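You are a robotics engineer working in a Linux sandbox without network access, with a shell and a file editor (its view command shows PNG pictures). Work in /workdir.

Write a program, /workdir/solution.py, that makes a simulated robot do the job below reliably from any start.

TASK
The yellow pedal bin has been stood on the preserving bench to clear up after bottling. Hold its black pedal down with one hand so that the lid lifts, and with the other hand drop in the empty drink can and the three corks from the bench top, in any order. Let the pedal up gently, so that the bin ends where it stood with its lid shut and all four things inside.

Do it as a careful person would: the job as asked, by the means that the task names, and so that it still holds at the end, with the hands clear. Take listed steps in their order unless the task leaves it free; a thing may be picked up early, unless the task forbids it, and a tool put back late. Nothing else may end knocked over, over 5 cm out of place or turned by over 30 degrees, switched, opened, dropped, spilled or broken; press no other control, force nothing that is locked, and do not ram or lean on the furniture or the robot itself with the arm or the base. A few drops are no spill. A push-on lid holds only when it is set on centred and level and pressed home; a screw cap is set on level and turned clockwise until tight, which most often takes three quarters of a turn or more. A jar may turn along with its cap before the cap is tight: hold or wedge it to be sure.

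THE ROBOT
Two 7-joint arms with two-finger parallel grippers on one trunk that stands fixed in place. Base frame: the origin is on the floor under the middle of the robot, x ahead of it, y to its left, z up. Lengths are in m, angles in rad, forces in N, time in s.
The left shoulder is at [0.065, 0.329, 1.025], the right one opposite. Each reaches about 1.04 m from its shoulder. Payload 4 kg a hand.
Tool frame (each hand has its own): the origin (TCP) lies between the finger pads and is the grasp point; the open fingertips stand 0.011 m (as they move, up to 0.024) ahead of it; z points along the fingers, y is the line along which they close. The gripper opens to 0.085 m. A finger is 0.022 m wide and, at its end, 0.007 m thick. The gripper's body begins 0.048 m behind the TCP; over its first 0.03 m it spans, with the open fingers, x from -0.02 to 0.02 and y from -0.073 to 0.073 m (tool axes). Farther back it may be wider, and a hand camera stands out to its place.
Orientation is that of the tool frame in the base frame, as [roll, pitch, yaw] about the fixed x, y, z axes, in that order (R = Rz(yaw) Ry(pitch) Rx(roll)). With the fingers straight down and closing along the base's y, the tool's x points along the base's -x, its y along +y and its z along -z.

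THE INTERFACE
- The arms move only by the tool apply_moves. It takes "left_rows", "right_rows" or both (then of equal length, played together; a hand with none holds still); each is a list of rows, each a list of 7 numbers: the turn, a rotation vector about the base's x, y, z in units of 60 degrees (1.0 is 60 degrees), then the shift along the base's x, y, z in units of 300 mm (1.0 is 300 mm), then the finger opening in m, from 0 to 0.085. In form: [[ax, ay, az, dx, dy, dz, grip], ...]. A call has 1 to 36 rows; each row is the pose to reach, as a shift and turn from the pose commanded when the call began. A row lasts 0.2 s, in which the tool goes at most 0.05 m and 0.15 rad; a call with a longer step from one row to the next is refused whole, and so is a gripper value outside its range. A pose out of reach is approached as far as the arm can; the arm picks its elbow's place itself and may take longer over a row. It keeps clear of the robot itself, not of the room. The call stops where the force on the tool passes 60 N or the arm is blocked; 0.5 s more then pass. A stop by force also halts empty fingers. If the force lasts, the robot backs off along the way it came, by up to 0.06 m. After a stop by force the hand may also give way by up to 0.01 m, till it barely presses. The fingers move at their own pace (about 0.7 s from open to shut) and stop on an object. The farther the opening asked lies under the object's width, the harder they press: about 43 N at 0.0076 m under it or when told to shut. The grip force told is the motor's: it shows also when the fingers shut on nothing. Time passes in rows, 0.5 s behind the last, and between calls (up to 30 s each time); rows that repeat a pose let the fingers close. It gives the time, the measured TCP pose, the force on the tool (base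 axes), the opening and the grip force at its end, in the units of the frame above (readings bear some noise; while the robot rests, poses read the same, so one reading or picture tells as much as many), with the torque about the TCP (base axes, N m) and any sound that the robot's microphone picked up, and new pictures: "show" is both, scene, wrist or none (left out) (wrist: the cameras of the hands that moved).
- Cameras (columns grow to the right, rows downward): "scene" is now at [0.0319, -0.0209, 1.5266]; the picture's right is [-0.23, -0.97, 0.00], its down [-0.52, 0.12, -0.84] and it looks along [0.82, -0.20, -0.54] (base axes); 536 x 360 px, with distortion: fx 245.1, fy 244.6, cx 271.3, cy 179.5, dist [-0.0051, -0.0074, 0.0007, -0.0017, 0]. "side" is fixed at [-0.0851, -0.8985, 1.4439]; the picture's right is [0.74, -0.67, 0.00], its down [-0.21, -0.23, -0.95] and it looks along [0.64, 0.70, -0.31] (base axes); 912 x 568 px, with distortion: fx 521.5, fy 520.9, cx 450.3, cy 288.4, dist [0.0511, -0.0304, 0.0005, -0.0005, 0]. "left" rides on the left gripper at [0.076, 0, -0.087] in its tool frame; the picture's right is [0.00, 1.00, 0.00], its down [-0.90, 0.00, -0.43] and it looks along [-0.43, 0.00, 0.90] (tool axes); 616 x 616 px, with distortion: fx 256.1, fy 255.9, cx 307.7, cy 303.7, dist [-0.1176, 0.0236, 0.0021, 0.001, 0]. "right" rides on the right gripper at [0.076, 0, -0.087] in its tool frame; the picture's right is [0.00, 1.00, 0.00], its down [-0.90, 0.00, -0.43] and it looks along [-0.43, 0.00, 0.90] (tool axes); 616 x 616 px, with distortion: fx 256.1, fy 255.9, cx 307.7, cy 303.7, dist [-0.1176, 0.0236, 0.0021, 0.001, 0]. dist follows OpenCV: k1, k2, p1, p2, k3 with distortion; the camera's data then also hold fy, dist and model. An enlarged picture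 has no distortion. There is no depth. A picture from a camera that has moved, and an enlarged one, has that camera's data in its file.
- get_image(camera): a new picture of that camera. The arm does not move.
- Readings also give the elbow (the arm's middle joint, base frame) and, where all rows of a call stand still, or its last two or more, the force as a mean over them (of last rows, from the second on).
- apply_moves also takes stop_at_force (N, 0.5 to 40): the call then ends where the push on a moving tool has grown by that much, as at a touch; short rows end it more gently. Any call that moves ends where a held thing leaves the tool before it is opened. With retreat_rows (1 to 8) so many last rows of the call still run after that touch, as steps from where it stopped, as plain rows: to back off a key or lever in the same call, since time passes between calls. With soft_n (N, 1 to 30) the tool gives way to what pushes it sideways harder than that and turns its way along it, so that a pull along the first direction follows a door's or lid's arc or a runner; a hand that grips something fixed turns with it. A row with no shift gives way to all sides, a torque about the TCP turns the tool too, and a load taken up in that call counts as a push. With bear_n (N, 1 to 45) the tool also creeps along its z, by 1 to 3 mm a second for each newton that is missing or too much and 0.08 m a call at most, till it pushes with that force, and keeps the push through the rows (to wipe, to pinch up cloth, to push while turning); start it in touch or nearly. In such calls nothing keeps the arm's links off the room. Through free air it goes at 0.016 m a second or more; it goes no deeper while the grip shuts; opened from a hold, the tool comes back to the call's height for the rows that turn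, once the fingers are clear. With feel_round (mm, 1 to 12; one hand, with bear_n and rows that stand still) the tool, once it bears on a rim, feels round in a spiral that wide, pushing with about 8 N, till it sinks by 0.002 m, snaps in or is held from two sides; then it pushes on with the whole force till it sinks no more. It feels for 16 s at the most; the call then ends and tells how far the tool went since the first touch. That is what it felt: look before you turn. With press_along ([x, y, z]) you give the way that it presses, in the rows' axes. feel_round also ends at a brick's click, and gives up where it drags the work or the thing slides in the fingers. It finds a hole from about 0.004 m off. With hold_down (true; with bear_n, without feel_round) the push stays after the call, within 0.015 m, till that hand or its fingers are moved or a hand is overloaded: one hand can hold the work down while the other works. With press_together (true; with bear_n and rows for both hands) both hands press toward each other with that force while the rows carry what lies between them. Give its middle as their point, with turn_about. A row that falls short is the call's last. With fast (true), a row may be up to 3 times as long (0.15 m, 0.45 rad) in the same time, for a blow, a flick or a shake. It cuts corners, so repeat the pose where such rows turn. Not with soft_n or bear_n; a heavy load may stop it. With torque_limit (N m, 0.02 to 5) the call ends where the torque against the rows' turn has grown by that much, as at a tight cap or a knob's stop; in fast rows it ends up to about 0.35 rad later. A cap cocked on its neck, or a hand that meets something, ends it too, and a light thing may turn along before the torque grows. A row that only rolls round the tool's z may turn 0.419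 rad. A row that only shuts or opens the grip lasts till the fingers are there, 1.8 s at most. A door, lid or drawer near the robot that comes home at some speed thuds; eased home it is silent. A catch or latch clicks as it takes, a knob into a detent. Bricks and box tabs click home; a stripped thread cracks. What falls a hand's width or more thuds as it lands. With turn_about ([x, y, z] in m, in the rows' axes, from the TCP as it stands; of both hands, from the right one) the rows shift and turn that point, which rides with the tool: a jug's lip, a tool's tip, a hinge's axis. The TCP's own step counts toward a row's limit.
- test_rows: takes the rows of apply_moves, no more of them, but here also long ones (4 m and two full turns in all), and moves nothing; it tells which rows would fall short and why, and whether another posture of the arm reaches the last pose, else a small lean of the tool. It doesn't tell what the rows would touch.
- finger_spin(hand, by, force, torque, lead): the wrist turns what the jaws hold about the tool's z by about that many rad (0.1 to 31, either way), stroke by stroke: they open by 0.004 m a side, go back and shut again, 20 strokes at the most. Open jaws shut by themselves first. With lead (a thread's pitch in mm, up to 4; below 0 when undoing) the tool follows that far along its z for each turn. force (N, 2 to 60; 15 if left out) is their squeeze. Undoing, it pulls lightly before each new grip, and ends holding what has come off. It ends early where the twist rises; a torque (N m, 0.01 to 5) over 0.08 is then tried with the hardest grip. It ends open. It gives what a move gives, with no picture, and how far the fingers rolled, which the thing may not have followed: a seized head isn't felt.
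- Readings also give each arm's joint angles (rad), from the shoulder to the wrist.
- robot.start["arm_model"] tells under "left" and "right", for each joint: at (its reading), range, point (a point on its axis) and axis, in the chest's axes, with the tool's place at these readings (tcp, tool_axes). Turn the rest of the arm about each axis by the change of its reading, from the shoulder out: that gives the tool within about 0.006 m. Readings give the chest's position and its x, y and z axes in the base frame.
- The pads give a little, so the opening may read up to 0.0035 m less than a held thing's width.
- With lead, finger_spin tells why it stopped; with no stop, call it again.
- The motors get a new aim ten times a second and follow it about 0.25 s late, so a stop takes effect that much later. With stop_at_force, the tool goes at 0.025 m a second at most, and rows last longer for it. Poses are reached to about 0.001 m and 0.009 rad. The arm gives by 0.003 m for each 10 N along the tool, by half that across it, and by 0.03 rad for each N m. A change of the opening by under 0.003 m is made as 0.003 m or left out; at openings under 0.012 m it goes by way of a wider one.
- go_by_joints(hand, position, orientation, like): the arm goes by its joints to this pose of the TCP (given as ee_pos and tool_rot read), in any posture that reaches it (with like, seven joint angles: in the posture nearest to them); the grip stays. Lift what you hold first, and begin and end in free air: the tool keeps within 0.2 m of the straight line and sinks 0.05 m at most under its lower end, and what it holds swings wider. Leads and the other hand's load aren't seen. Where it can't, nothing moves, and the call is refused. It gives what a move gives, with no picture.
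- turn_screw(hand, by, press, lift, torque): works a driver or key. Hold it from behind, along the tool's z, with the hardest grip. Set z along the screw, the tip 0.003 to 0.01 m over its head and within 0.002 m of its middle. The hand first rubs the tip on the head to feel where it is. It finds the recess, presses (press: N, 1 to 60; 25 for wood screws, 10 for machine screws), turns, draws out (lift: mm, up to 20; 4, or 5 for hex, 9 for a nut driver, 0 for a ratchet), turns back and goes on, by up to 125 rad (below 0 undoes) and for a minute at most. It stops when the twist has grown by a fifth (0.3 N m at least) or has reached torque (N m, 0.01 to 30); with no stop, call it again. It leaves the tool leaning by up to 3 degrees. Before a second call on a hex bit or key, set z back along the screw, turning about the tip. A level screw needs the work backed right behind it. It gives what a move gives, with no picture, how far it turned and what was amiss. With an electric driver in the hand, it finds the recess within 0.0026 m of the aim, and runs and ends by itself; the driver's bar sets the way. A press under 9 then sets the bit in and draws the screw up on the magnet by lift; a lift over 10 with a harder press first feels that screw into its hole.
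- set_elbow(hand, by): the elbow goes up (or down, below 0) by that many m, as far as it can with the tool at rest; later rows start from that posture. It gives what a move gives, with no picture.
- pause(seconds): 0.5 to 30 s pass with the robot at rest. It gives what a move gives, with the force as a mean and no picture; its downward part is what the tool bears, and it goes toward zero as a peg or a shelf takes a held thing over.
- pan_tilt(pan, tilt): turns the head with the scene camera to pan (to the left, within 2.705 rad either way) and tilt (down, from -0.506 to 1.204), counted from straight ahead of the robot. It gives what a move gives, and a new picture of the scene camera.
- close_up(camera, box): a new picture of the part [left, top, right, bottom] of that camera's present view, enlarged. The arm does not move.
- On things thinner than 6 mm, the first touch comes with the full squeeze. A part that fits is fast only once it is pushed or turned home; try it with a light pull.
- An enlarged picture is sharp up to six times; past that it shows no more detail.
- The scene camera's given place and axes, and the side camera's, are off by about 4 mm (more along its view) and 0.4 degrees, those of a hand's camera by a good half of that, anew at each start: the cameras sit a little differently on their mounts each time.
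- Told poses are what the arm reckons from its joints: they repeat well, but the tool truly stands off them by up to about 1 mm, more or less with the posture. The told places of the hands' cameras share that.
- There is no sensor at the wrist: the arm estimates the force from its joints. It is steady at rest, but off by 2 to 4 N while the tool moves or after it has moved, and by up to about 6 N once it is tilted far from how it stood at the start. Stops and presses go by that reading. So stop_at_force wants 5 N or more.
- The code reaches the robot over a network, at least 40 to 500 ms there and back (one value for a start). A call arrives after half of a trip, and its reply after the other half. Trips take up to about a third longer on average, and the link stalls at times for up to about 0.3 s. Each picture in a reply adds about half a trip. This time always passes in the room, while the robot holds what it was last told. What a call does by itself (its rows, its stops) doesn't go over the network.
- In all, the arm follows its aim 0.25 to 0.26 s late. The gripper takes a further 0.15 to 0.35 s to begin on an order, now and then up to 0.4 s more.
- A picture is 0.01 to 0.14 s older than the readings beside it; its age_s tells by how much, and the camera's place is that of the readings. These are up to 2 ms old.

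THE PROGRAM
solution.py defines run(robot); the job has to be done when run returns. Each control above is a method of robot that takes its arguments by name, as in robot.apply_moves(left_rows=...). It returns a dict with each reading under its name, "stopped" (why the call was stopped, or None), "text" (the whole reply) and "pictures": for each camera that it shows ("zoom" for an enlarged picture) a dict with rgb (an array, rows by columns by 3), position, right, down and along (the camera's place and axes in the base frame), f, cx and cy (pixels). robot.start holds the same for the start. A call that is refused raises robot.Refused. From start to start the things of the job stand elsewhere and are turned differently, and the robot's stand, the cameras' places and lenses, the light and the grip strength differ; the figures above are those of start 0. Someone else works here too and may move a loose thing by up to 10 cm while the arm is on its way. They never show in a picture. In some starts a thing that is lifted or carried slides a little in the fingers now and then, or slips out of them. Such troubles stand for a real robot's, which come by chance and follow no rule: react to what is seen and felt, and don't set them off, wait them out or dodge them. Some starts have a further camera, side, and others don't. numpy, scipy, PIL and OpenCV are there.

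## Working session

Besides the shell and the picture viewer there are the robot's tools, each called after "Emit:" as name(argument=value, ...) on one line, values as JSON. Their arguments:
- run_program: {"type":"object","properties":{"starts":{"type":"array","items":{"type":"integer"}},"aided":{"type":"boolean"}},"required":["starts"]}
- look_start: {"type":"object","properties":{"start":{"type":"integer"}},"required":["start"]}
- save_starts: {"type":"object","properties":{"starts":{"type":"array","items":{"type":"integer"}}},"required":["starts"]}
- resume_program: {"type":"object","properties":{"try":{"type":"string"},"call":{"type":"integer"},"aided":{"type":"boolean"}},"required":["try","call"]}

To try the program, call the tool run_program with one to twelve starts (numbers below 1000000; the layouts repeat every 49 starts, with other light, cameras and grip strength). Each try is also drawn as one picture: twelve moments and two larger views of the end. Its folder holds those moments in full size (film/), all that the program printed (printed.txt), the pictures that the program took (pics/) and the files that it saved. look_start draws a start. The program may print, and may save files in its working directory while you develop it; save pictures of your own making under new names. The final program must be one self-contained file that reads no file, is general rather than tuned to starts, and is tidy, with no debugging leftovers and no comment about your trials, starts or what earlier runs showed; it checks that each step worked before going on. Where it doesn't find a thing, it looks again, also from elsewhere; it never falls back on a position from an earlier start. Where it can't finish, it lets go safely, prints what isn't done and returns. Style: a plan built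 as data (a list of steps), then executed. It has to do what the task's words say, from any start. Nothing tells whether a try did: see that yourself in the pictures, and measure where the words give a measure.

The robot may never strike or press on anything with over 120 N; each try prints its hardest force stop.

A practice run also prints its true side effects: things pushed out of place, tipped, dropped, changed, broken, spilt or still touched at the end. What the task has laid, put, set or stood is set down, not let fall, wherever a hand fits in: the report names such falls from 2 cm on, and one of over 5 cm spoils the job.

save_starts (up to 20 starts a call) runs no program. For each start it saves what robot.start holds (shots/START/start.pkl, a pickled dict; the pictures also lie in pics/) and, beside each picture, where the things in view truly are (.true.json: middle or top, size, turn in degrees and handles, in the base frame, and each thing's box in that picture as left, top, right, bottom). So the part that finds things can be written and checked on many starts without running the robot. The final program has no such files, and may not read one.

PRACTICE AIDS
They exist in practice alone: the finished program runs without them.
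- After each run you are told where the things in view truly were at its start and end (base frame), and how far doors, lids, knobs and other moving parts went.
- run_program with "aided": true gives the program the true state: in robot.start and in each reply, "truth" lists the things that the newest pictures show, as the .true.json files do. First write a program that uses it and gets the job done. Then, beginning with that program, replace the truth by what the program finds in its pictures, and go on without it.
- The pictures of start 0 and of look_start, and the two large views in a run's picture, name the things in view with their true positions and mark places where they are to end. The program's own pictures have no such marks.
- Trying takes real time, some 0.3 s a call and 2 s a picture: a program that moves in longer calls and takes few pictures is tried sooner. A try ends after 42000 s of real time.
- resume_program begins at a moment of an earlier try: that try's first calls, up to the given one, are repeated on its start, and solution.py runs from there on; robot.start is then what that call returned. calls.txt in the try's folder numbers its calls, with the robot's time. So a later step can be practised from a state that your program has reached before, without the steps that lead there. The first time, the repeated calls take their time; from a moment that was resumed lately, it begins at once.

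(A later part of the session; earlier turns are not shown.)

```bash
cd /workdir; cat src/p1*.py src/p2*.py
```

```text
"""Hold the pedal of the yellow bin down and drop in the drink can and the three corks.

The head camera surveys the bench. A plan is then built as a list of steps and executed:
things that the dropping hand cannot get at are passed over to its side, the bin is turned
on the spot if its pedal cannot be reached, one hand holds the pedal while the other drops
the things in, the pedal is eased up, and the bin is turned back.

A pose is [x, y, z, heading, pitch, roll] in m and degrees: the fingers point along the
heading, pitched down, and at roll 0 the hand camera is on top.
"""
import itertools
from dataclasses import dataclass, field, replace

import cv2
import numpy as np
from numpy.lib.stride_tricks import sliding_window_view
from scipy.ndimage import map_coordinates
from scipy.optimize import linear_sum_assignment, minimize
from scipy.spatial.distance import cdist
from scipy.spatial.transform import Rotation

SIDES = ("left", "right")
OTHER = {"left": "right", "right": "left"}
OUTWARD = {"left": 1.0, "right": -1.0}
UP = np.array([0.0, 0.0, 1.0])

BENCH_Z, BENCH_LENGTH = 0.86, 1.58
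SHELF_Z, SHELF_DEPTH = 1.48, 0.23
CARRY_HEIGHT = 0.15  # just over the loose things
WANTED = {"can": 1, "cork": 3}
SIZES = {"can": (0.033, 0.115), "cork": (0.012, 0.042)}  # radius, length

# Round things are outlined as (height over the bench, radius).
BIN_YELLOW = ((0.024, 0.119), (0.345, 0.119), (0.354, 0.124), (0.366, 0.114), (0.378, 0.075), (0.383, 0.01))
OUTLINES = {"can": ((0.014, 0.033), (0.095, 0.033), (0.115, 0.028)), "cork": ((0.0, 0.0125), (0.042, 0.0125))}
CROCK_POT = ((0.125, 0.06), (0.17, 0.083), (0.25, 0.083), (0.32, 0.053))
CRUET_GLASS = ((0.004, 0.027), (0.025, 0.032), (0.066, 0.031), (0.092, 0.022))
CRUET = (0.035, 0.09)
BIN_RADIUS, BIN_MOUTH, BIN_RIM_Z, BIN_TOP_Z = 0.125, 0.11, 1.208, 1.245

# The bin's black parts: span toward the pedal, half width, span in z.
BIN_PARTS = {"pedal": ((0.124, 0.173), 0.044, (0.894, 0.904)),
             "tab": ((0.122, 0.142), 0.038, (1.208, 1.214)),
             "hinge": ((-0.132, -0.12), 0.033, (1.178, 1.222))}
PEDAL_SPOT, PEDAL_Z, PEDAL_TRAVEL = 0.152, 0.904, 0.028
LID_OPEN = 68.0


class Trouble(Exception):
    """A step did not work out."""


# ---------------------------------------------------------------- geometry

def unit(v):
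    return v / np.maximum(np.linalg.norm(v, axis=-1, keepdims=True), 1e-9)


def dot(a, b):
    return (a * b).sum(-1)


def ramp(values, low, high):
    """0 at `low`, 1 at `high`."""
    return np.clip((values - low) / (high - low), 0, 1)


def wrap(degrees):
    return (degrees + 180.0) % 360.0 - 180.0


def level(degrees):
    """The horizontal unit vector with this heading."""
    a = np.radians(degrees)
    return np.stack([np.cos(a), np.sin(a), np.zeros_like(a)], -1)


def heading_of(v):
    return np.degrees(np.arctan2(v[..., 1], v[..., 0]))


def at_height(xy, z):
    return np.array([xy[0], xy[1], z])


def apart(a, b):
    """Horizontal distance."""
    return np.linalg.norm(a[..., :2] - b[..., :2], axis=-1)


def grid(*axes):
    return np.array(list(itertools.product(*axes)), float)


def frames(poses):
    """Tool axes, as matrix columns, of poses or of their last three numbers."""
    poses = np.asarray(poses, float)
    ahead = level(poses[..., -3])
    pitch, roll = np.radians(poses[..., -2, None]), np.radians(poses[..., -1, None])
    z = ahead * np.cos(pitch) - UP * np.sin(pitch)
    top = ahead * np.sin(pitch) + UP * np.cos(pitch)
    x = top * np.cos(roll) + np.cross(z, top) * np.sin(roll)
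    return np.stack([x, np.cross(z, x), z], -1)


def roll_pitch_yaw(axes):
    """The robot's angles for these tool axes, also where the tool's x is upright."""
    yaw, pitch = np.arctan2(axes[1, 0], axes[0, 0]), np.arctan2(-axes[2, 0], np.hypot(*axes[:2, 0]))
    rolled = Rotation.from_euler("yz", [pitch, yaw]).as_matrix().T @ axes
    return [float(angle) for angle in (np.arctan2(rolled[2, 1], rolled[1, 1]), pitch, yaw)]


def aimed(points, angles, lead=(0.0, 0.0, 0.0)):
    """Poses with these angles that put the tool point `lead` at `points`."""
    places = points - frames(angles) @ np.asarray(lead, float)
    return np.concatenate([places, np.broadcast_to(angles, places.shape)], -1)


def shifted(poses, by):
    moved = np.array(poses, float)
    moved[..., :3] += by
    return moved


def backed(poses, distance):
    return shifted(poses, -distance * frames(poses)[..., 2])


def between(a, b, count):
    """`count` poses from a to b, on an axis before the last."""
    share = np.linspace(0.0, 1.0, count)[:, None]
    return a[..., None, :] * (1 - share) + b[..., None, :] * share


def rings(foot, outline, axis=UP, count=32):
    """Points on a body of revolution."""
    first = unit(np.cross(axis, [0.3, 0.2, 0.9]))
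    angle = np.linspace(0, 2 * np.pi, count, endpoint=False)[:, None]
    circle = np.cos(angle) * first + np.sin(angle) * np.cross(axis, first)
    return np.concatenate([foot + height * axis + radius * circle for height, radius in outline])


# ---------------------------------------------------------------- the room

@dataclass
class Cylinder:
    centre: np.ndarray
    radius: float
    half: float
    axis: np.ndarray = field(default_factory=UP.copy)

    def distance(self, points):
        offset = points - self.centre
        along = offset @ self.axis
        out = np.sqrt(np.maximum(dot(offset, offset) - along ** 2, 0)) - self.radius
        over = np.abs(along) - self.half
        return np.minimum(np.maximum(out, over), 0) + np.hypot(np.maximum(out, 0), np.maximum(over, 0))

    def corners(self):
        return rings(self.centre, ((-self.half, self.radius), (self.half, self.radius)), self.axis)


def post(xy, radius, top, bottom=BENCH_Z):
    return Cylinder(at_height(xy, (top + bottom) / 2), radius, (top - bottom) / 2)


class Box:
    """An upright box with spans along a heading, to the left of it and in z."""

    def __init__(self, origin, heading, *spans):
        self.axes = np.array([level(heading), level(heading + 90.0), UP])
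        spans = np.array(spans, float)
        self.centre = at_height(origin, 0.0) + spans.mean(1) @ self.axes
        self.half = np.ptp(spans, axis=1) / 2

    def distance(self, points):
        out = np.abs((points - self.centre) @ self.axes.T) - self.half
        return np.minimum(out.max(-1), 0) + np.linalg.norm(np.maximum(out, 0), axis=-1)

    def corners(self):
        return self.centre + (grid((-1, 1), (-1, 1), (-1, 1)) * self.half) @ self.axes


@dataclass
class Balls:
    balls: np.ndarray  # rows of x, y, z, radius

    def distance(self, points):
        return (cdist(points, self.balls[:, :3]) - self.balls[:, 3]).min(1, initial=1.0)


@dataclass
class Bench:
    heading: float  # toward the wall
    front: float
    wall: float
    end: float      # its right end, counted to the left

    def local(self, points):
        return points @ level(self.heading), points @ level(self.heading + 90.0)

    def point(self, depth, along):
        depth, along = np.asarray(depth)[..., None], np.asarray(along)[..., None]
        return depth * level(self.heading) + along * level(self.heading + 90.0) + BENCH_Z * UP

    def shifted(self, by):
        depth, along = self.local(at_height(by, 0.0))
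        return Bench(self.heading, self.front + depth, self.wall + depth, self.end + along)

    def inset(self, points):
        """How far points lie inside the edges of the top."""
        depth, along = self.local(points)
        return np.min([depth - self.front, self.wall - depth, along - self.end, self.end + BENCH_LENGTH - along], 0)

    def fall_risk(self, points):
        """How likely a thing is to bounce off the top if it falls from these points."""
        depth, along = self.local(points)
        spread = 0.02 + 0.2 * np.maximum(points[..., 2] - BENCH_Z, CARRY_HEIGHT)
        return np.exp(-np.minimum(depth - self.front, along - self.end) / spread)

    def solids(self):
        """The wall, the shelf with its brackets, and the cabinet past the right end with its handles."""
        spans = [((self.wall, 3), (-3, 3), (0, 3)),
                 ((self.wall - 0.03, 3), (-3, 3), (SHELF_Z - 0.09, 3)),
                 ((self.wall - SHELF_DEPTH, 3), (-3, 3), (SHELF_Z, 3)),
                 ((self.front - 0.08, 3), (-3, self.end - 0.03), (0, 3)),
                 ((self.front - 0.14, 3), (-3, self.end - 0.07), (0, 3))]
        return [Box((0, 0), self.heading, *s) for s in spans]


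def crock_solids(xy, heading):
    """The vinegar crock with its tap, on a round seat with four splayed legs."""
    steps = ((0.091, 0.095, 0.125), (0.085, 0.125, 0.275), (0.068, 0.275, 0.323))
    tap = post(xy - 0.105 * level(heading)[:2], 0.032, BENCH_Z + 0.2, BENCH_Z + 0.11)
    legs = [Cylinder(at_height(xy, BENCH_Z + 0.05) + 0.092 * out, 0.011, 0.052, unit(UP - 0.2 * out))
            for out in level(heading + np.arange(45.0, 360.0, 90.0))]
    return [post(xy, radius, BENCH_Z + top, BENCH_Z + bottom) for radius, bottom, top in steps] + [tap] + legs


def crusher_solids(front, heading):
    """The can crusher with its raised lever, from the middle of its plate's front edge."""
    steps = (((0, 0.26), 0.063, 0.025), ((0.13, 0.26), 0.035, 0.27), ((0.19, 0.26), 0.018, 0.47))
    return [Box(front, heading, span, (-half, half), (BENCH_Z, BENCH_Z + top)) for span, half, top in steps]


@dataclass
class Bin:
    xy: np.ndarray
    yaw: float = 0.0    # where its pedal points
    lid: float = 0.0    # how far its lid is raised
    rough: bool = True  # placed by the head camera alone

    def part(self, name):
        out, half, heights = BIN_PARTS[name]
        return Box(self.xy, self.yaw, out, (-half, half), heights)

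    def pedal_spot(self):
        return at_height(self.xy, PEDAL_Z) + PEDAL_SPOT * level(self.yaw)

    def body(self):
        return post(self.xy, BIN_RADIUS, BIN_RIM_Z if self.lid else BIN_TOP_Z)

    def lid_axes(self):
        """The middle of the lid's rim, the way from there to its tab, and the way in which it bulges."""
        axes = frames([self.yaw, -self.lid, 0.0])
        return at_height(self.xy, BIN_RIM_Z) + BIN_RADIUS * (axes[:, 2] - level(self.yaw)), axes[:, 2], axes[:, 0]

    def raised_lid(self):
        middle, along, normal = self.lid_axes()
        return [Cylinder(middle + 0.015 * normal, BIN_RADIUS + 0.003, 0.022, normal),
                Cylinder(middle + 0.12 * along + 0.004 * normal, 0.04, 0.008, normal)]

    def room_for_lid(self, bench):
        """How far from the wall the lid stays when it is right up."""
        middle, _, normal = replace(self, lid=LID_OPEN).lid_axes()
        dome = rings(middle - (BIN_RIM_Z - BENCH_Z) * normal, BIN_YELLOW[2:], normal)
        return bench.wall - bench.local(dome)[0].max()

    def solids(self, pedal=True):
        lid = self.raised_lid() if self.lid else [self.part("tab")]
        return [self.body(), self.part("hinge")] + lid + [self.part("pedal")] * pedal

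    def swept(self):
        """The rings through which its pedal and its lid's parts go as it is turned."""
        return [post(self.xy, 0.18, PEDAL_Z + 0.005), post(self.xy, 0.146, BIN_TOP_Z - 0.015, 1.175)]


@dataclass(eq=False)
class Thing:
    kind: str
    xy: np.ndarray
    lying: float = None  # the heading of its axis, if it does not stand
    rough: bool = True   # placed by the head camera

    def solid(self):
        radius, length = SIZES[self.kind]
        if self.lying is None:
            return post(self.xy, radius, BENCH_Z + length)
        return Cylinder(at_height(self.xy, BENCH_Z + radius), radius, length / 2, level(self.lying))

    def is_like(self, other):
        """Whether a grasp that was chosen for the other one suits this one, once shifted."""
        if self.lying is None or other.lying is None:
            return self.lying is other.lying and apart(self.xy, other.xy) < 0.02
        return abs(wrap(2 * (self.lying - other.lying))) < 24 and apart(self.xy, other.xy) < 0.02

    def outline(self):
        """Points on the part of it that stands out from the wood."""
        solid, length = self.solid(), SIZES[self.kind][1]
        return rings(solid.centre - length / 2 * solid.axis, OUTLINES[self.kind], solid.axis, 16)

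    def balls(self):
        """Spheres (x, y, z, radius) that fill it."""
        solid = self.solid()
        steps = np.linspace(-1, 1, 3)[:, None] * (solid.half - 0.6 * solid.radius)
        return np.c_[solid.centre + steps * solid.axis, np.full(3, 1.15 * solid.radius)]


@dataclass
class Room:
    bin: Bin = None
    bench: Bench = None
    crock: list = field(default_factory=list)  # this and the next three are lists of solids
    crusher: list = field(default_factory=list)
    clutter: list = field(default_factory=list)
    cruet: list = field(default_factory=list)
    things: list = field(default_factory=list)  # the can and the corks that lie about

    def others(self):
        """The solids on the bench that hide what is behind them."""
        return self.crock + self.crusher + self.clutter + self.bin.solids()

    def surroundings(self, without=()):
        """All solids but the bin's."""
        loose = [thing.solid() for thing in self.things if thing not in without]
        return self.bench.solids() + self.crock + self.crusher + self.clutter + self.cruet + loose

    def solids(self, without=()):
        return self.surroundings(without) + self.bin.solids()

    def free_places(self, thing, solids):
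        """Places near the bench's front to set a thing down, with costs for distance and closeness; best first."""
        bench = self.bench
        middle = bench.local(at_height(self.bin.xy, 0))[1]
        places = bench.point(*grid(bench.front + np.arange(0.07, 0.24, 0.04), middle + np.arange(-0.6, 0.6, 0.04)).T)
        probes = np.c_[places + 0.03 * UP, np.full(len(places), SIZES[thing.kind][0])][:, None]
        gaps = gap_to(solids + self.bin.swept(), probes)
        costs = 1.5 * apart(places, thing.xy) + ramp(gaps, 0.09, 0.03) + 0.3 * ramp(bench.inset(places), 0.15, 0.07)
        free = (gaps > 0.05) & (bench.inset(places) > 0.06)
        return sorted(zip(places[free, :2], costs[free]), key=lambda place: place[1])


def gap_to(solids, balls):
    """The least gap between each set of spheres [..., n, 4] and the solids, up to 0.1 m."""
    sets = balls.reshape(-1, *balls.shape[-2:])
    points, radii = sets[..., :3], sets[..., 3]
    middles = points.mean(1)
    extents = (np.linalg.norm(points - middles[:, None], axis=-1) + radii).max(1)
    least = np.full(len(sets), 0.1)
    for solid in solids:
        near = np.nonzero(solid.distance(middles) - extents < least)[0]
        if len(near):
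            gaps = solid.distance(points[near].reshape(-1, 3)).reshape(len(near), -1) - radii[near]
            least[near] = np.minimum(least[near], gaps.min(1))
    return least.reshape(balls.shape[:-2])


# ---------------------------------------------------------------- the arms

FULL_OPEN = 0.085
TRUNK = post((0.0, 0.0), 0.09, 1.65, 0.0)


def finger_reach(opening):
    """How far the fingertips stand ahead of the TCP."""
    return np.sqrt(0.0575 ** 2 - (opening / 2 - 0.0057) ** 2) - 0.033


def finger_balls(opening):
    """Spheres in the tool frame that fill the two finger pads."""
    y, tip = opening / 2 + 0.0035, finger_reach(opening)
    return grid((-0.005, 0.005), (-y, y), (tip - 0.006, tip - 0.022), (0.007,))


def hand_balls(opening):
    """Spheres in the tool frame that fill the hand behind the pads, with its cameras."""
    w, tip, share = opening / 2, finger_reach(opening), opening / FULL_OPEN
    joint = np.array([w + 0.024, tip - 0.051])
    knuckle = np.array([0.055 + 0.007 * share, -0.064 - 0.023 * share])
    paired = [(0, w + 0.011, tip - 0.036, 0.014), (0, *joint, 0.015), (0, *(joint + knuckle) / 2, 0.017),
              (0, *knuckle, 0.019), (0, w / 2 + 0.011, -0.056, 0.02), (0, 0.026, -0.078, 0.026),
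              (0.06, 0.026, -0.16, 0.028)]
    single = [(0, 0, -0.105, 0.043), (0, 0, -0.14, 0.046), (0, 0, -0.185, 0.049), (0, 0, -0.23, 0.052),
              (0.081, 0, -0.098, 0.031), (0.055, 0, -0.125, 0.024)]
    return np.concatenate([paired, np.array(paired) * [1, -1, 1, 1], single])


def gripper_balls(opening):
    return np.concatenate([finger_balls(opening), hand_balls(opening)])


def placed(balls, places, axes):
    """Spheres of the tool frame in the base frame."""
    centres = places[..., None, :] + balls[:, :3] @ np.swapaxes(axes, -1, -2)
    return np.concatenate([centres, np.broadcast_to(balls[:, 3:], centres.shape[:-1] + (1,))], -1)


def link_balls(shoulder, elbow, wrist):
    """Spheres that fill the upper arm, the forearm and the wrist joint."""
    stations = [(shoulder, elbow, share, 0.065) for share in (0.25, 0.5, 0.75)]
    stations += [(elbow, wrist, *s) for s in ((0, 0.08), (0.25, 0.065), (0.5, 0.055), (0.75, 0.062), (1, 0.072))]
    centres = np.stack([a + share * (b - a) for a, b, share, _ in stations], -2)
    radii = np.array([[s[3]] for s in stations])
    return np.concatenate([centres, np.broadcast_to(radii, centres.shape[:-1] + (1,))], -1)


class Arm:
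    """The kinematics of one arm, which is worked with its elbow up."""

    def __init__(self, start, side):
        model, chest = start["arm_model"][side], np.array(start["chest position"])
        self.zero = np.array(model["at"])
        self.limits = np.array(model["range"])[:, 1]
        self.points = np.array(model["point"]) + chest
        self.joint_axes = unit(np.array(model["axis"]))
        self.tcp = np.array(model["tcp"]) + chest
        self.tool_axes = np.array(model["tool_axes"]).T
        self.shoulder = at_height(self.points[0], self.points[1, 2])
        self.upper, self.fore, self.tool = np.linalg.norm(
            np.diff([*self.points[[1, 3, 5]], self.tcp], axis=0), axis=1)

    def forward(self, joints):
        """The TCP, the tool's axes and the joints' places at these joint angles."""
        turn, shift, places = np.eye(3), np.zeros(3), []
        turns = Rotation.from_rotvec(self.joint_axes * (joints - self.zero)[:, None]).as_matrix()
        for point, own in zip(self.points, turns):
            places.append(turn @ point + shift)
            shift, turn = turn @ (point - own @ point) + shift, turn @ own
        return turn @ self.tcp + shift, turn @ self.tool_axes, places

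    def balls_at(self, joints, opening):
        tcp, axes, places = self.forward(np.asarray(joints))
        return np.concatenate([link_balls(self.shoulder, places[3], places[5]),
                               placed(gripper_balls(opening), tcp, axes)])

    def balls_in(self, pose, opening):
        return np.concatenate([self.limb(pose)[0], placed(gripper_balls(opening), pose[:3], frames(pose))])

    def bearing(self, point):
        return float(heading_of(point[:2] - self.shoulder[:2]))

    def solve(self, poses):
        """The joint angles, the elbow and the wrist at these poses, and how much reach and range is to spare."""
        axes = frames(poses)
        tool = axes[..., 2]
        wrist = poses[..., :3] - self.tool * tool
        span = np.linalg.norm(wrist - self.shoulder, axis=-1)
        line = unit(wrist - self.shoulder)
        side = unit(np.cross(UP, line))
        along = (self.upper ** 2 - self.fore ** 2 + span ** 2) / (2 * span)
        rise = np.sqrt(np.maximum(self.upper ** 2 - along ** 2, 0))
        elbow = self.shoulder + along[..., None] * line + rise[..., None] * np.cross(line, side)
        upper, fore = unit(elbow - self.shoulder), unit(wrist - elbow)
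        ahead, aside, under = dot(tool, fore), dot(tool, side), dot(tool, np.cross(side, fore))
        carried = side - (aside / np.maximum(1 + ahead, 0.1))[..., None] * (fore + tool)
        twist, bend = np.arctan2(dot(carried, axes[..., 0]), -dot(carried, axes[..., 1])), np.arctan2(aside, under)
        sense = self.joint_axes[0, 2]
        joints = np.stack([sense * np.radians(heading_of(line)), np.arctan2(dot(np.cross(UP, upper), side), upper[..., 2]),
                           0 * span, np.arccos(dot(upper, fore).clip(-1, 1)), -sense * bend,
                           np.arccos(ahead.clip(-1, 1)), sense * (twist + bend)], -1)
        to_wrist_flip = np.hypot(aside, np.maximum(under, 0)) - 0.05
        spare = np.min([self.upper + self.fore - 0.012 - span, apart(wrist, self.shoulder) - 0.14,
                        0.3 * to_wrist_flip, 0.12 * (self.limits - 0.12 - np.abs(joints)).min(-1)], 0)
        return joints, elbow, wrist, spare

    def posture(self, pose):
        return self.solve(pose)[0]

    def limb(self, poses):
        """The links' spheres at these poses, and how much is to spare."""
        _, elbow, wrist, spare = self.solve(poses)
        return link_balls(self.shoulder, elbow, wrist), spare

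    def straying(self, joints, goal, middle):
        """How far from its middle pose the hand passes when the joints go evenly to a goal."""
        passed, meant = (self.balls_at(j, FULL_OPEN)[-len(gripper_balls(0.0)):]
                         for j in ((joints + self.posture(goal)) / 2, self.posture(middle)))
        return np.linalg.norm(passed - meant, axis=1).max()
```

```bash
cd /workdir; cat src/p3*.py src/p4*.py
```

```text
# ---------------------------------------------------------------- pictures

def blur(image, sigma):
    return cv2.GaussianBlur(image, (0, 0), sigma)


def disc(radius):
    size = 2 * int(round(radius)) + 1
    return cv2.getStructuringElement(cv2.MORPH_ELLIPSE, (size, size))


def patches(mask, thickness, least):
    """The pixels (u, v) of each connected patch that is thick and large enough, largest first."""
    mask = cv2.morphologyEx(np.uint8(mask), cv2.MORPH_OPEN, disc(thickness / 2))
    _, labels, stats, _ = cv2.connectedComponentsWithStats(mask)
    order = 1 + np.argsort(-stats[1:, cv2.CC_STAT_AREA])
    return [np.argwhere(labels == i)[:, ::-1] for i in order[:12] if stats[i, cv2.CC_STAT_AREA] >= least]


def lens_of(picture):
    return np.array([[picture["f"], 0, picture["cx"]],
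                     [0, picture.get("fy", picture["f"]), picture["cy"]], [0, 0, 1.0]])


def axes_of(picture):
    return Rotation.from_matrix([picture["right"], picture["down"], picture["along"]]).as_matrix()


def undistorted(picture):
    rgb = np.ascontiguousarray(picture["rgb"], np.uint8)
    return cv2.undistort(rgb, lens_of(picture), np.array(picture["dist"], float)) if "dist" in picture else rgb


def mosaic(picture, zooms, times=3):
    """A picture, enlarged, with sharper pictures of its parts pasted in."""
    rgb = cv2.resize(undistorted(picture), None, fx=times, fy=times, interpolation=cv2.INTER_CUBIC)
    whole = {key: picture[key] for key in ("position", "right", "down", "along")}
    whole.update(rgb=rgb, f=times * picture["f"], fy=times * picture.get("fy", picture["f"]),
                 cx=times * (picture["cx"] + 0.5) - 0.5, cy=times * (picture["cy"] + 0.5) - 0.5)
    for zoom in zooms:
        warp = lens_of(whole) @ axes_of(whole) @ axes_of(zoom).T @ np.linalg.inv(lens_of(zoom))
        tile = np.dstack([zoom["rgb"], np.full(zoom["rgb"].shape[:2], 255)]).astype(np.uint8)
        tile = cv2.warpPerspective(tile, warp, rgb.shape[1::-1])
        inside = tile[..., 3] == 255
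        rgb[inside] = np.clip(tile[inside, :3] * (rgb[inside].mean() / tile[inside, :3].mean()), 1, 255)
    return whole


class View:
    """An undistorted picture with its camera.

    `light`, `red` and `yellow` are log G, log R/G and log G/B, less those of the bench's wood,
    which takes out exposure and colour cast. `seen` is false where the robot is in the way.
    """

    def __init__(self, picture, robot_balls, on_hand=False):
        self.rgb, self.lens = undistorted(picture), lens_of(picture)
        self.origin, self.axes = np.array(picture["position"], float), axes_of(picture)
        self.on_hand = on_hand
        self.height, self.width = self.rgb.shape[:2]
        self.coarse = np.dstack(np.meshgrid(np.arange(0, self.width, 4), np.arange(0, self.height, 4)))
        rays = self.rays(self.coarse)
        self.seen = self.enlarged(self.unblocked(rays, robot_balls)) & self.rgb.any(-1)
        r, g, b = np.moveaxis(np.log(self.rgb.astype(np.float32) + 4), -1, 0)
        tones = np.dstack([blur(g, 0.6), blur(r - g, 1.2), blur(g - b, 1.2)])
        wood = self.wood_tone(tones[::4, ::4][self.seen[::4, ::4] & (rays[..., 2] < -0.25)])
        self.light, self.red, self.yellow = np.moveaxis(tones - wood, -1, 0)

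    @staticmethod
    def wood_tone(tones):
        wood = np.array([4.8, 0.28, 0.49], np.float32)
        for spread in ((0.9, 0.16, 0.2), (0.6, 0.08, 0.12), (0.5, 0.05, 0.08)):
            like = tones[(np.abs(tones - wood) < spread).all(1)]
            if len(like) > 50:
                wood = np.median(like, 0)
        return wood

    def unblocked(self, rays, balls):
        blocked = np.zeros(rays.shape[:2], bool)
        for *centre, radius in balls:
            offset = centre - self.origin
            reach = np.linalg.norm(offset)
            if reach > radius + 0.02:
                blocked |= rays @ offset > reach * np.cos(np.arcsin(radius / reach) + 0.02)
        return ~blocked

    def enlarged(self, coarse_mask):
        return np.kron(coarse_mask, np.ones((4, 4), bool))[:self.height, :self.width]

    def rays(self, uv):
        flat = (uv - self.lens[:2, 2]) / np.diag(self.lens)[:2]
        return unit(np.concatenate([flat, np.ones_like(flat[..., :1])], -1) @ self.axes)

    def project(self, points):
        local = (points - self.origin) @ self.axes.T
        return local[..., :2] / np.maximum(local[..., 2:], 0.02) * np.diag(self.lens)[:2] + self.lens[:2, 2]

    def on_plane(self, uv, z):
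        rays = self.rays(uv)
        return self.origin + rays * (z - self.origin[2]) / np.minimum(rays[..., 2:], -1e-3)

    def scale(self, point):
        """Pixels per metre at a point, as the mean of both directions."""
        offset = point - self.origin
        depth = max(offset @ self.axes[2], 0.05)
        return self.lens[0, 0] * np.sqrt(np.linalg.norm(offset) / depth) / depth

    def sample(self, image, points):
        """Values of an image at a two-dimensional array of points; 0 outside the picture."""
        uv = self.project(points).astype(np.float32)
        return cv2.remap(image.astype(np.float32), uv, None, cv2.INTER_LINEAR)

    def hull(self, points):
        return cv2.convexHull(self.project(points).astype(np.float32))[:, 0]

    def along_outline(self, image, points):
        """The mean of an image along the outline of a convex body."""
        mask = cv2.polylines(np.zeros(image.shape, np.uint8), [np.int32(np.round(self.hull(points)))], True, 1)
        return float(image[mask > 0].mean()) if mask.any() else 0.0

    def covered(self, solids, margin=0.0, above=0.0):
        """The pixels that solids cover, or their parts above a height."""
        mask = np.zeros((self.height, self.width), np.uint8)
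        for solid in solids:
            corners = np.maximum(solid.corners(), [-9, -9, above])
            corners = corners[(corners - self.origin) @ self.axes[2] > 0.02]
            if len(corners) > 2:
                outline = np.int32(np.round(self.hull(corners)))
                cv2.fillConvexPoly(mask, outline, 1)
                cv2.polylines(mask, [outline], True, 1, int(2 * margin * self.scale(solid.centre)) + 1)
        return mask > 0

    def over(self, bench, inset):
        """The pixels that look at the bench's top."""
        return self.enlarged(bench.inset(self.on_plane(self.coarse, BENCH_Z)) > inset)

    def near(self, points):
        """Whether small things at these places are near enough to be told."""
        return apart(points, self.origin) < (0.33 if self.on_hand else 1.4)

    def bin_yellow(self):
        return ramp(self.yellow, 0.1, 0.34) * (self.red > -0.16) * (self.red < 0.12)

    def black(self):
        return ramp(self.light, -0.3, -0.7) * ramp(self.yellow, 0.02, -0.12) * (self.yellow > -0.75)

    def clay(self):
        return ramp(self.red, 0.05, 0.15) * (self.yellow > -0.3)

    def blue(self):
        return (self.yellow < -0.75) & (self.red < -0.35)

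    def teal(self):
        return (self.red < -0.4) & (self.yellow < -0.1) & (self.yellow > -0.6) & (self.light > -0.8)

    def green(self):
        return (self.red < -0.22) & (self.yellow > -0.05)

    def unlike_wood(self):
        return ramp(np.hypot(self.red / 0.11, self.yellow / 0.17), 0.6, 1.4)

    def strange(self):
        return np.hypot(self.red, self.yellow) > 0.25

    def woody(self):
        """Wood, also in shadow or behind glass, unless it is overexposed."""
        like = (np.abs(self.yellow) < 0.2) & (np.abs(self.red + 0.04) < 0.16) & (self.light > -0.8)
        return cv2.erode(np.uint8(like & self.seen & (self.rgb[..., 0] < 250)), disc(3)) > 0

    def glassy(self):
        """The faint green that glass gives to the wood behind it."""
        tint, wood = 0.6 * self.yellow - self.red, np.float32(self.woody())
        usual = blur((tint * wood)[::4, ::4], 15) / (blur(wood[::4, ::4], 15) + 1e-3)
        return ramp(blur(tint, 2) - cv2.resize(usual, (self.width, self.height)), 0.004, 0.024) * wood

    def dark_lines(self):
        """Thin dark lines on the wood, such as the outline of a glass."""
        lines = ramp(blur(self.light, 4) - blur(self.light, 1), 0.03, 0.09) * self.woody()
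        return cv2.dilate(np.float32(lines), disc(2))

    def speckled(self):
        """Cork: the colour of wood, but with edges in all directions instead of a grain."""
        du, dv = (cv2.Sobel(self.light, cv2.CV_32F, *order) / 8 for order in ((1, 0), (0, 1)))
        uu, uv, vv = (blur(product, 2.5) for product in (du * du, du * dv, dv * dv))
        weaker = np.sqrt(np.maximum((uu + vv) / 2 - np.hypot((uu - vv) / 2, uv), 0))
        red, yellow = blur(self.red, 3), blur(self.yellow, 3)
        by_black = cv2.dilate(cv2.erode(np.uint8(self.light < -0.9), disc(3)), disc(9))
        return ramp(weaker, 0.015, 0.045) * (np.abs(red) < 0.15) * (np.abs(yellow + 0.07) < 0.25) * (1 - by_black)


class Evidence:
    """Per-pixel votes for (+1) and against (-1) something, to be summed within outlines."""

    def __init__(self, view, belief, valid=True):
        self.view = view
        votes = (2 * belief.astype(np.float32) - 1) * (view.seen & valid)
        self.sums = np.pad(np.cumsum(votes, 1, np.float32), ((1, 1), (1, 0)))

    def within(self, points):
        """The votes within the outline of a convex body."""
        corners = self.view.hull(points).astype(float)
        edges = np.roll(corners, -1, 0) - corners
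        pieces = np.clip(np.abs(edges[:, 1]), 1, 400).astype(int)
        edge = np.repeat(np.arange(len(edges)), pieces)
        share = (np.arange(len(edge)) - (np.cumsum(pieces) - pieces)[edge] + 0.5) / pieces[edge]
        u, v = (corners[edge] + share[:, None] * edges[edge]).T
        sums = map_coordinates(self.sums, [v + 1, u + 0.5], order=1, mode="nearest")
        return float(sums @ (edges[edge, 1] / pieces[edge]))

    def share(self, points):
        """The same as a share of the outline's area."""
        return self.within(points) / max(cv2.contourArea(self.view.hull(points)), 1.0)


# ---------------------------------------------------------------- finding things

def best_fit(score, guess, steps):
    """The parameters near a guess with the highest score."""
    guess, steps = np.asarray(guess, float), np.asarray(steps, float)
    simplex = np.vstack([np.zeros(len(guess)), np.eye(len(guess))])
    found = minimize(lambda x: -score(guess + x * steps), simplex[0], method="Nelder-Mead",
                     options={"initial_simplex": simplex, "xatol": 0.02, "fatol": 1e3})
    return guess + found.x * steps


def standing(xy, outline):
    return rings(at_height(xy, BENCH_Z), outline)


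def fit_round(evidence, outline, starts):
    """The best place for an upright body of revolution, and the greatest share of votes for it."""
    if not len(starts):
        return None, 0.0
    weights = [(3.0 if e.view.on_hand else 1.0) / e.view.scale(at_height(starts[0], 1.0)) ** 2 for e in evidence]

    def score(xy):
        return 1e6 * np.dot(weights, [e.within(standing(xy, outline)) for e in evidence])

    xy = max((best_fit(score, start, (0.02, 0.02)) for start in starts), key=score)
    return xy, max(e.share(standing(xy, outline)) for e in evidence)


def spot_round(view, belief, outline):
    """Rough places of upright bodies of one colour."""
    middle = BENCH_Z + (outline[0][0] + outline[-1][0]) / 2
    places = [view.on_plane(uv.mean(0), middle)[:2] for uv in patches((belief > 0.5) & view.seen, 4, 100)[:4]]
    return [xy for xy in places if np.linalg.norm(xy) < 1.6]


def find_bin(views, guess=None, yaws=np.arange(-180.0, 180.0, 2.0)):
    """The shut bin's place and the way its pedal points, out of these ways; or None."""
    starts = [guess.xy] if guess else spot_round(views[0], views[0].bin_yellow(), BIN_YELLOW)
    evidence = [Evidence(view, view.bin_yellow()) for view in views]
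    own, share = fit_round(evidence[:1], BIN_YELLOW, starts)
    if share < 0.1:
        return None
    xy = fit_round(evidence, BIN_YELLOW, [own])[0]
    scores = sum(parts_shown(view, xy if view.on_hand else own, yaws) for view in views)
    top = np.maximum(scores - scores.max() + 0.1 * np.ptp(scores), 0) + 1e-12
    top *= np.abs(wrap(yaws - yaws[scores.argmax()])) < 20
    return Bin(xy, float(heading_of(top @ level(yaws))), rough=not any(view.on_hand for view in views))


def parts_shown(view, xy, yaws):
    """For each way that the bin's pedal may point, the area over which a view bears its black parts out."""
    belief = (0.35 + 0.65 * view.black()) * (1 - view.bin_yellow())
    near = Evidence(view, belief)
    far = Evidence(view, belief, ~view.covered([post(xy, BIN_RADIUS - 0.003, BIN_TOP_Z - 0.02)]))
    areas = np.zeros(len(yaws))
    for (i, yaw), name in itertools.product(enumerate(yaws), BIN_PARTS):
        part = Bin(xy, yaw).part(name)
        facing = unit(part.centre[:2] - xy) @ (view.origin[:2] - xy) > BIN_RADIUS
        areas[i] += (near if facing else far).within(part.corners()) / view.scale(part.centre) ** 2
    return areas


def mouth_shows(view, bin_):
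    """Whether the bin's dark inside shows where the shut lid would be, or None if hidden."""
    mouth = Cylinder(at_height(bin_.xy, BIN_RIM_Z), 0.8 * BIN_MOUTH, 0.001)
    pixels = view.covered([mouth]) & view.seen & ~view.covered(bin_.raised_lid() if bin_.lid else [], 0.015)
    return bool(np.median(view.light[pixels]) < -0.45) if pixels.sum() > 50 else None


def find_bench(view, bin_):
    """The bench's direction and edges, from the wood around the bin; or None."""
    offsets = np.arange(-1.0, 1.0, 0.005)
    wood = (view.unlike_wood() < 0.5) & view.seen

    def plan(image, heading):
        bench = Bench(heading, 0, 0, 0)
        depth, along = bench.local(at_height(bin_.xy, 0))
        depths, alongs = depth + offsets[60:300], along + offsets
        return view.sample(image, bench.point(depths[:, None], alongs[None, :])), depths, alongs

    def straightness(heading):
        return (np.diff(plan(wood, heading)[0].sum(1), axis=0).clip(None, 0) ** 2).sum()

    heading = max(heading_of(bin_.xy) + np.arange(-45.0, 45.0, 1.5), key=straightness)
    heading = float(max(heading + np.arange(-1.5, 1.6, 0.25), key=straightness))
    share, depths, alongs = plan(wood, heading)
    rows = share.sum(1)
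    middle = int(np.argmin(np.abs(offsets[60:300])))
    back = middle + int(np.argmax(rows[middle:-4] - rows[middle + 4:])) + 2
    columns = share[back - 80:back - 10].mean(0) > 0.25
    if rows[back - 10] < 60 or not columns.any():
        return None
    light = plan(view.light, heading)[0]
    shown = (plan(view.seen, heading)[0] > 0.99) & columns
    rises = ((light[2:] - light[:-2] > 0.15) & shown[2:] & shown[:-2]).sum(1)[:back - 85]
    front = np.nonzero(rises >= 0.5 * rises.max())[0][-1] + 1
    return Bench(heading, depths[front], depths[back], alongs[np.argmax(columns)])


def find_crock(views, room, least):
    """Solids for the clay crock on its stand, if it gets at least this share of the votes."""
    starts = [xy for view in views for xy in spot_round(view, view.clay(), CROCK_POT)
              if room.bench.inset(at_height(xy, 0)) > 0]
    xy, share = fit_round([Evidence(view, view.clay(), view.bin_yellow() < 0.5) for view in views], CROCK_POT, starts)
    trace("crock", xy, share)
    return crock_solids(xy, room.bench.heading) if share > least else []


def find_crusher(view, room):
    """Solids for the can crusher, known by its blue plate; or none."""
    bench = room.bench
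    for uv in patches(view.blue() & view.seen, 2, 60)[:1]:
        points = view.on_plane(uv, BENCH_Z + 0.01)
        depth, along = bench.local(points[bench.inset(points) > 0.08])
        if len(depth) > 60:
            front = bench.point(np.percentile(depth, 1), np.percentile(along, (2, 98)).mean())
            return crusher_solids(front, bench.heading)
    return []


def likely_places(view, belief, bench, solids, size, least):
    """Free places on the bench where the belief is strongest over a body of this size, best first."""
    (radius, length), step = size, 0.004
    cells = bench.point(np.arange(bench.front, bench.wall, step)[:, None], bench.end + np.arange(0, BENCH_LENGTH, step))
    strength = blur(np.mean([view.sample(belief, cells + share * length * UP) for share in (0.2, 0.5, 0.8)], 0),
                    0.5 * radius / step)
    peaks = (strength > least) & (strength >= cv2.dilate(strength, disc(1.5 * radius / step)))
    peaks &= view.near(cells)
    places = cells[peaks][np.argsort(-strength[peaks])]
    probes = np.c_[places + 0.02 * UP, np.full(len(places), 0.5 * radius)]
    return places[gap_to(solids, probes[:, None]) > 0][:8, :2]


def fit_thing(evidence, kind, xy):
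    """The thing near a place, standing or lying, and the share of votes for it."""
    radius = SIZES[kind][0]

    def votes(x):
        return evidence.within(Thing(kind, x[:2], *x[2:]).outline())

    upright = best_fit(votes, xy, (radius / 2, radius / 2))
    lying = best_fit(votes, max(([*xy, heading] for heading in range(0, 180, 20)), key=votes),
                     (radius / 2, radius / 2, 15))
    best = lying if votes(lying) > 1.15 * max(votes(upright), 0) else upright
    thing = Thing(kind, best[:2], *best[2:], rough=not evidence.view.on_hand)
    return thing, evidence.share(thing.outline())


def find_can(view, room):
    """The can as a list of one or none. It is known by its teal label, or from above where it is expected."""
    teal, others = view.teal() & view.seen, room.others()
    valid = teal | view.over(room.bench, 0.015) & ~view.covered(others, 0.004)
    belief = view.unlike_wood() * ~view.green()
    places = [view.on_plane(uv.mean(0), BENCH_Z + 0.07) for uv in patches(teal, 2, 25)[:5]]
    places = [place[:2] for place in places
              if room.bench.inset(place) > -0.02 and min(solid.distance(place) for solid in others) > 0]
    if view.on_hand:
        places += list(likely_places(view, belief * (valid & view.seen), room.bench, others, SIZES["can"], 0.5)[:2])
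    evidence, label = Evidence(view, belief, valid), Evidence(view, 0.5 + 0.5 * teal)
    fits = sorted((fit_thing(evidence, "can", xy) for xy in places), key=lambda fit: -fit[1])
    known = [thing.xy for thing in room.things if thing.kind == "can" and view.on_hand]
    return [can for can, share in fits if view.near(can.xy) and (
        share > 0.2 and label.share(can.outline()) > 0.05
        or share > 0.6 and any(apart(can.xy, xy) < 0.15 for xy in known))][:1]


def find_corks(view, room, cans):
    others, belief = room.others() + [can.solid() for can in cans], view.speckled()
    valid = view.seen & ~view.covered(others, 0.004, above=BENCH_Z + 0.045)
    corks = []
    for xy in likely_places(view, belief * valid, room.bench, others, SIZES["cork"], 0.25):
        cork, share = fit_thing(Evidence(view, belief, valid), "cork", xy)
        if share > 0.5:
            corks.append(cork)
            valid &= ~view.covered([cork.solid()], 0.002)
    return corks[:WANTED["cork"]]


def find_things(view, room):
    cans = find_can(view, room)
    return cans + find_corks(view, room, cans)


def standing_in(view, uv):
    """An upright cylinder that accounts for a patch of the picture."""
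    offsets = (view.on_plane(uv, BENCH_Z) - view.origin)[:, :2]
    middle = heading_of(offsets.mean(0))
    low, high = np.percentile(wrap(heading_of(offsets) - middle), (0.5, 99.5))
    near, far = np.percentile(np.linalg.norm(offsets, axis=1), (0.5, 99.5))
    sine = np.sin(np.radians(high - low) / 2)
    radius = near * sine
    height = (view.origin[2] - BENCH_Z) * (1 - (near + radius) / far)
    return post(view.origin + (near + 0.5 * radius) * level(middle + (low + high) / 2), radius,
                BENCH_Z + np.clip(height, 1.6 * radius, 0.2))


def find_clutter(view, room):
    """Solids for the other coloured things that stand on the bench."""
    known = room.others() + [thing.solid() for thing in room.things]
    free = view.seen & view.over(room.bench, 0.03) & ~view.covered(known, 0.012)
    return [standing_in(view, uv) for mask in (view.green(), view.strange() & ~view.green())
            for uv in patches(mask & free, view.width / 100, view.width ** 2 / 2000)]


def find_cruet(view, room):
    """A solid for the glass cruet, known by its tint and its outline, as a list of one or none."""
    solids = room.crock + room.crusher + room.bin.solids() + [thing.solid() for thing in room.things]
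    tint, lines = view.glassy(), view.dark_lines()
    valid = view.over(room.bench, 0.0) & ~view.covered(solids) & view.woody()
    evidence, best = Evidence(view, tint, valid), (0.9, [])
    for place in likely_places(view, (tint + lines) * valid, room.bench, solids, CRUET, 0.3):
        xy, share = fit_round([evidence], CRUET_GLASS, [place])
        score = share + 2 * view.along_outline(lines, standing(xy, CRUET_GLASS))
        trace("cruet", xy, share, score)
        best = max(best, (score, [post(xy, CRUET[0], BENCH_Z + CRUET[1])]), key=lambda fit: fit[0])
    return best[1]
```

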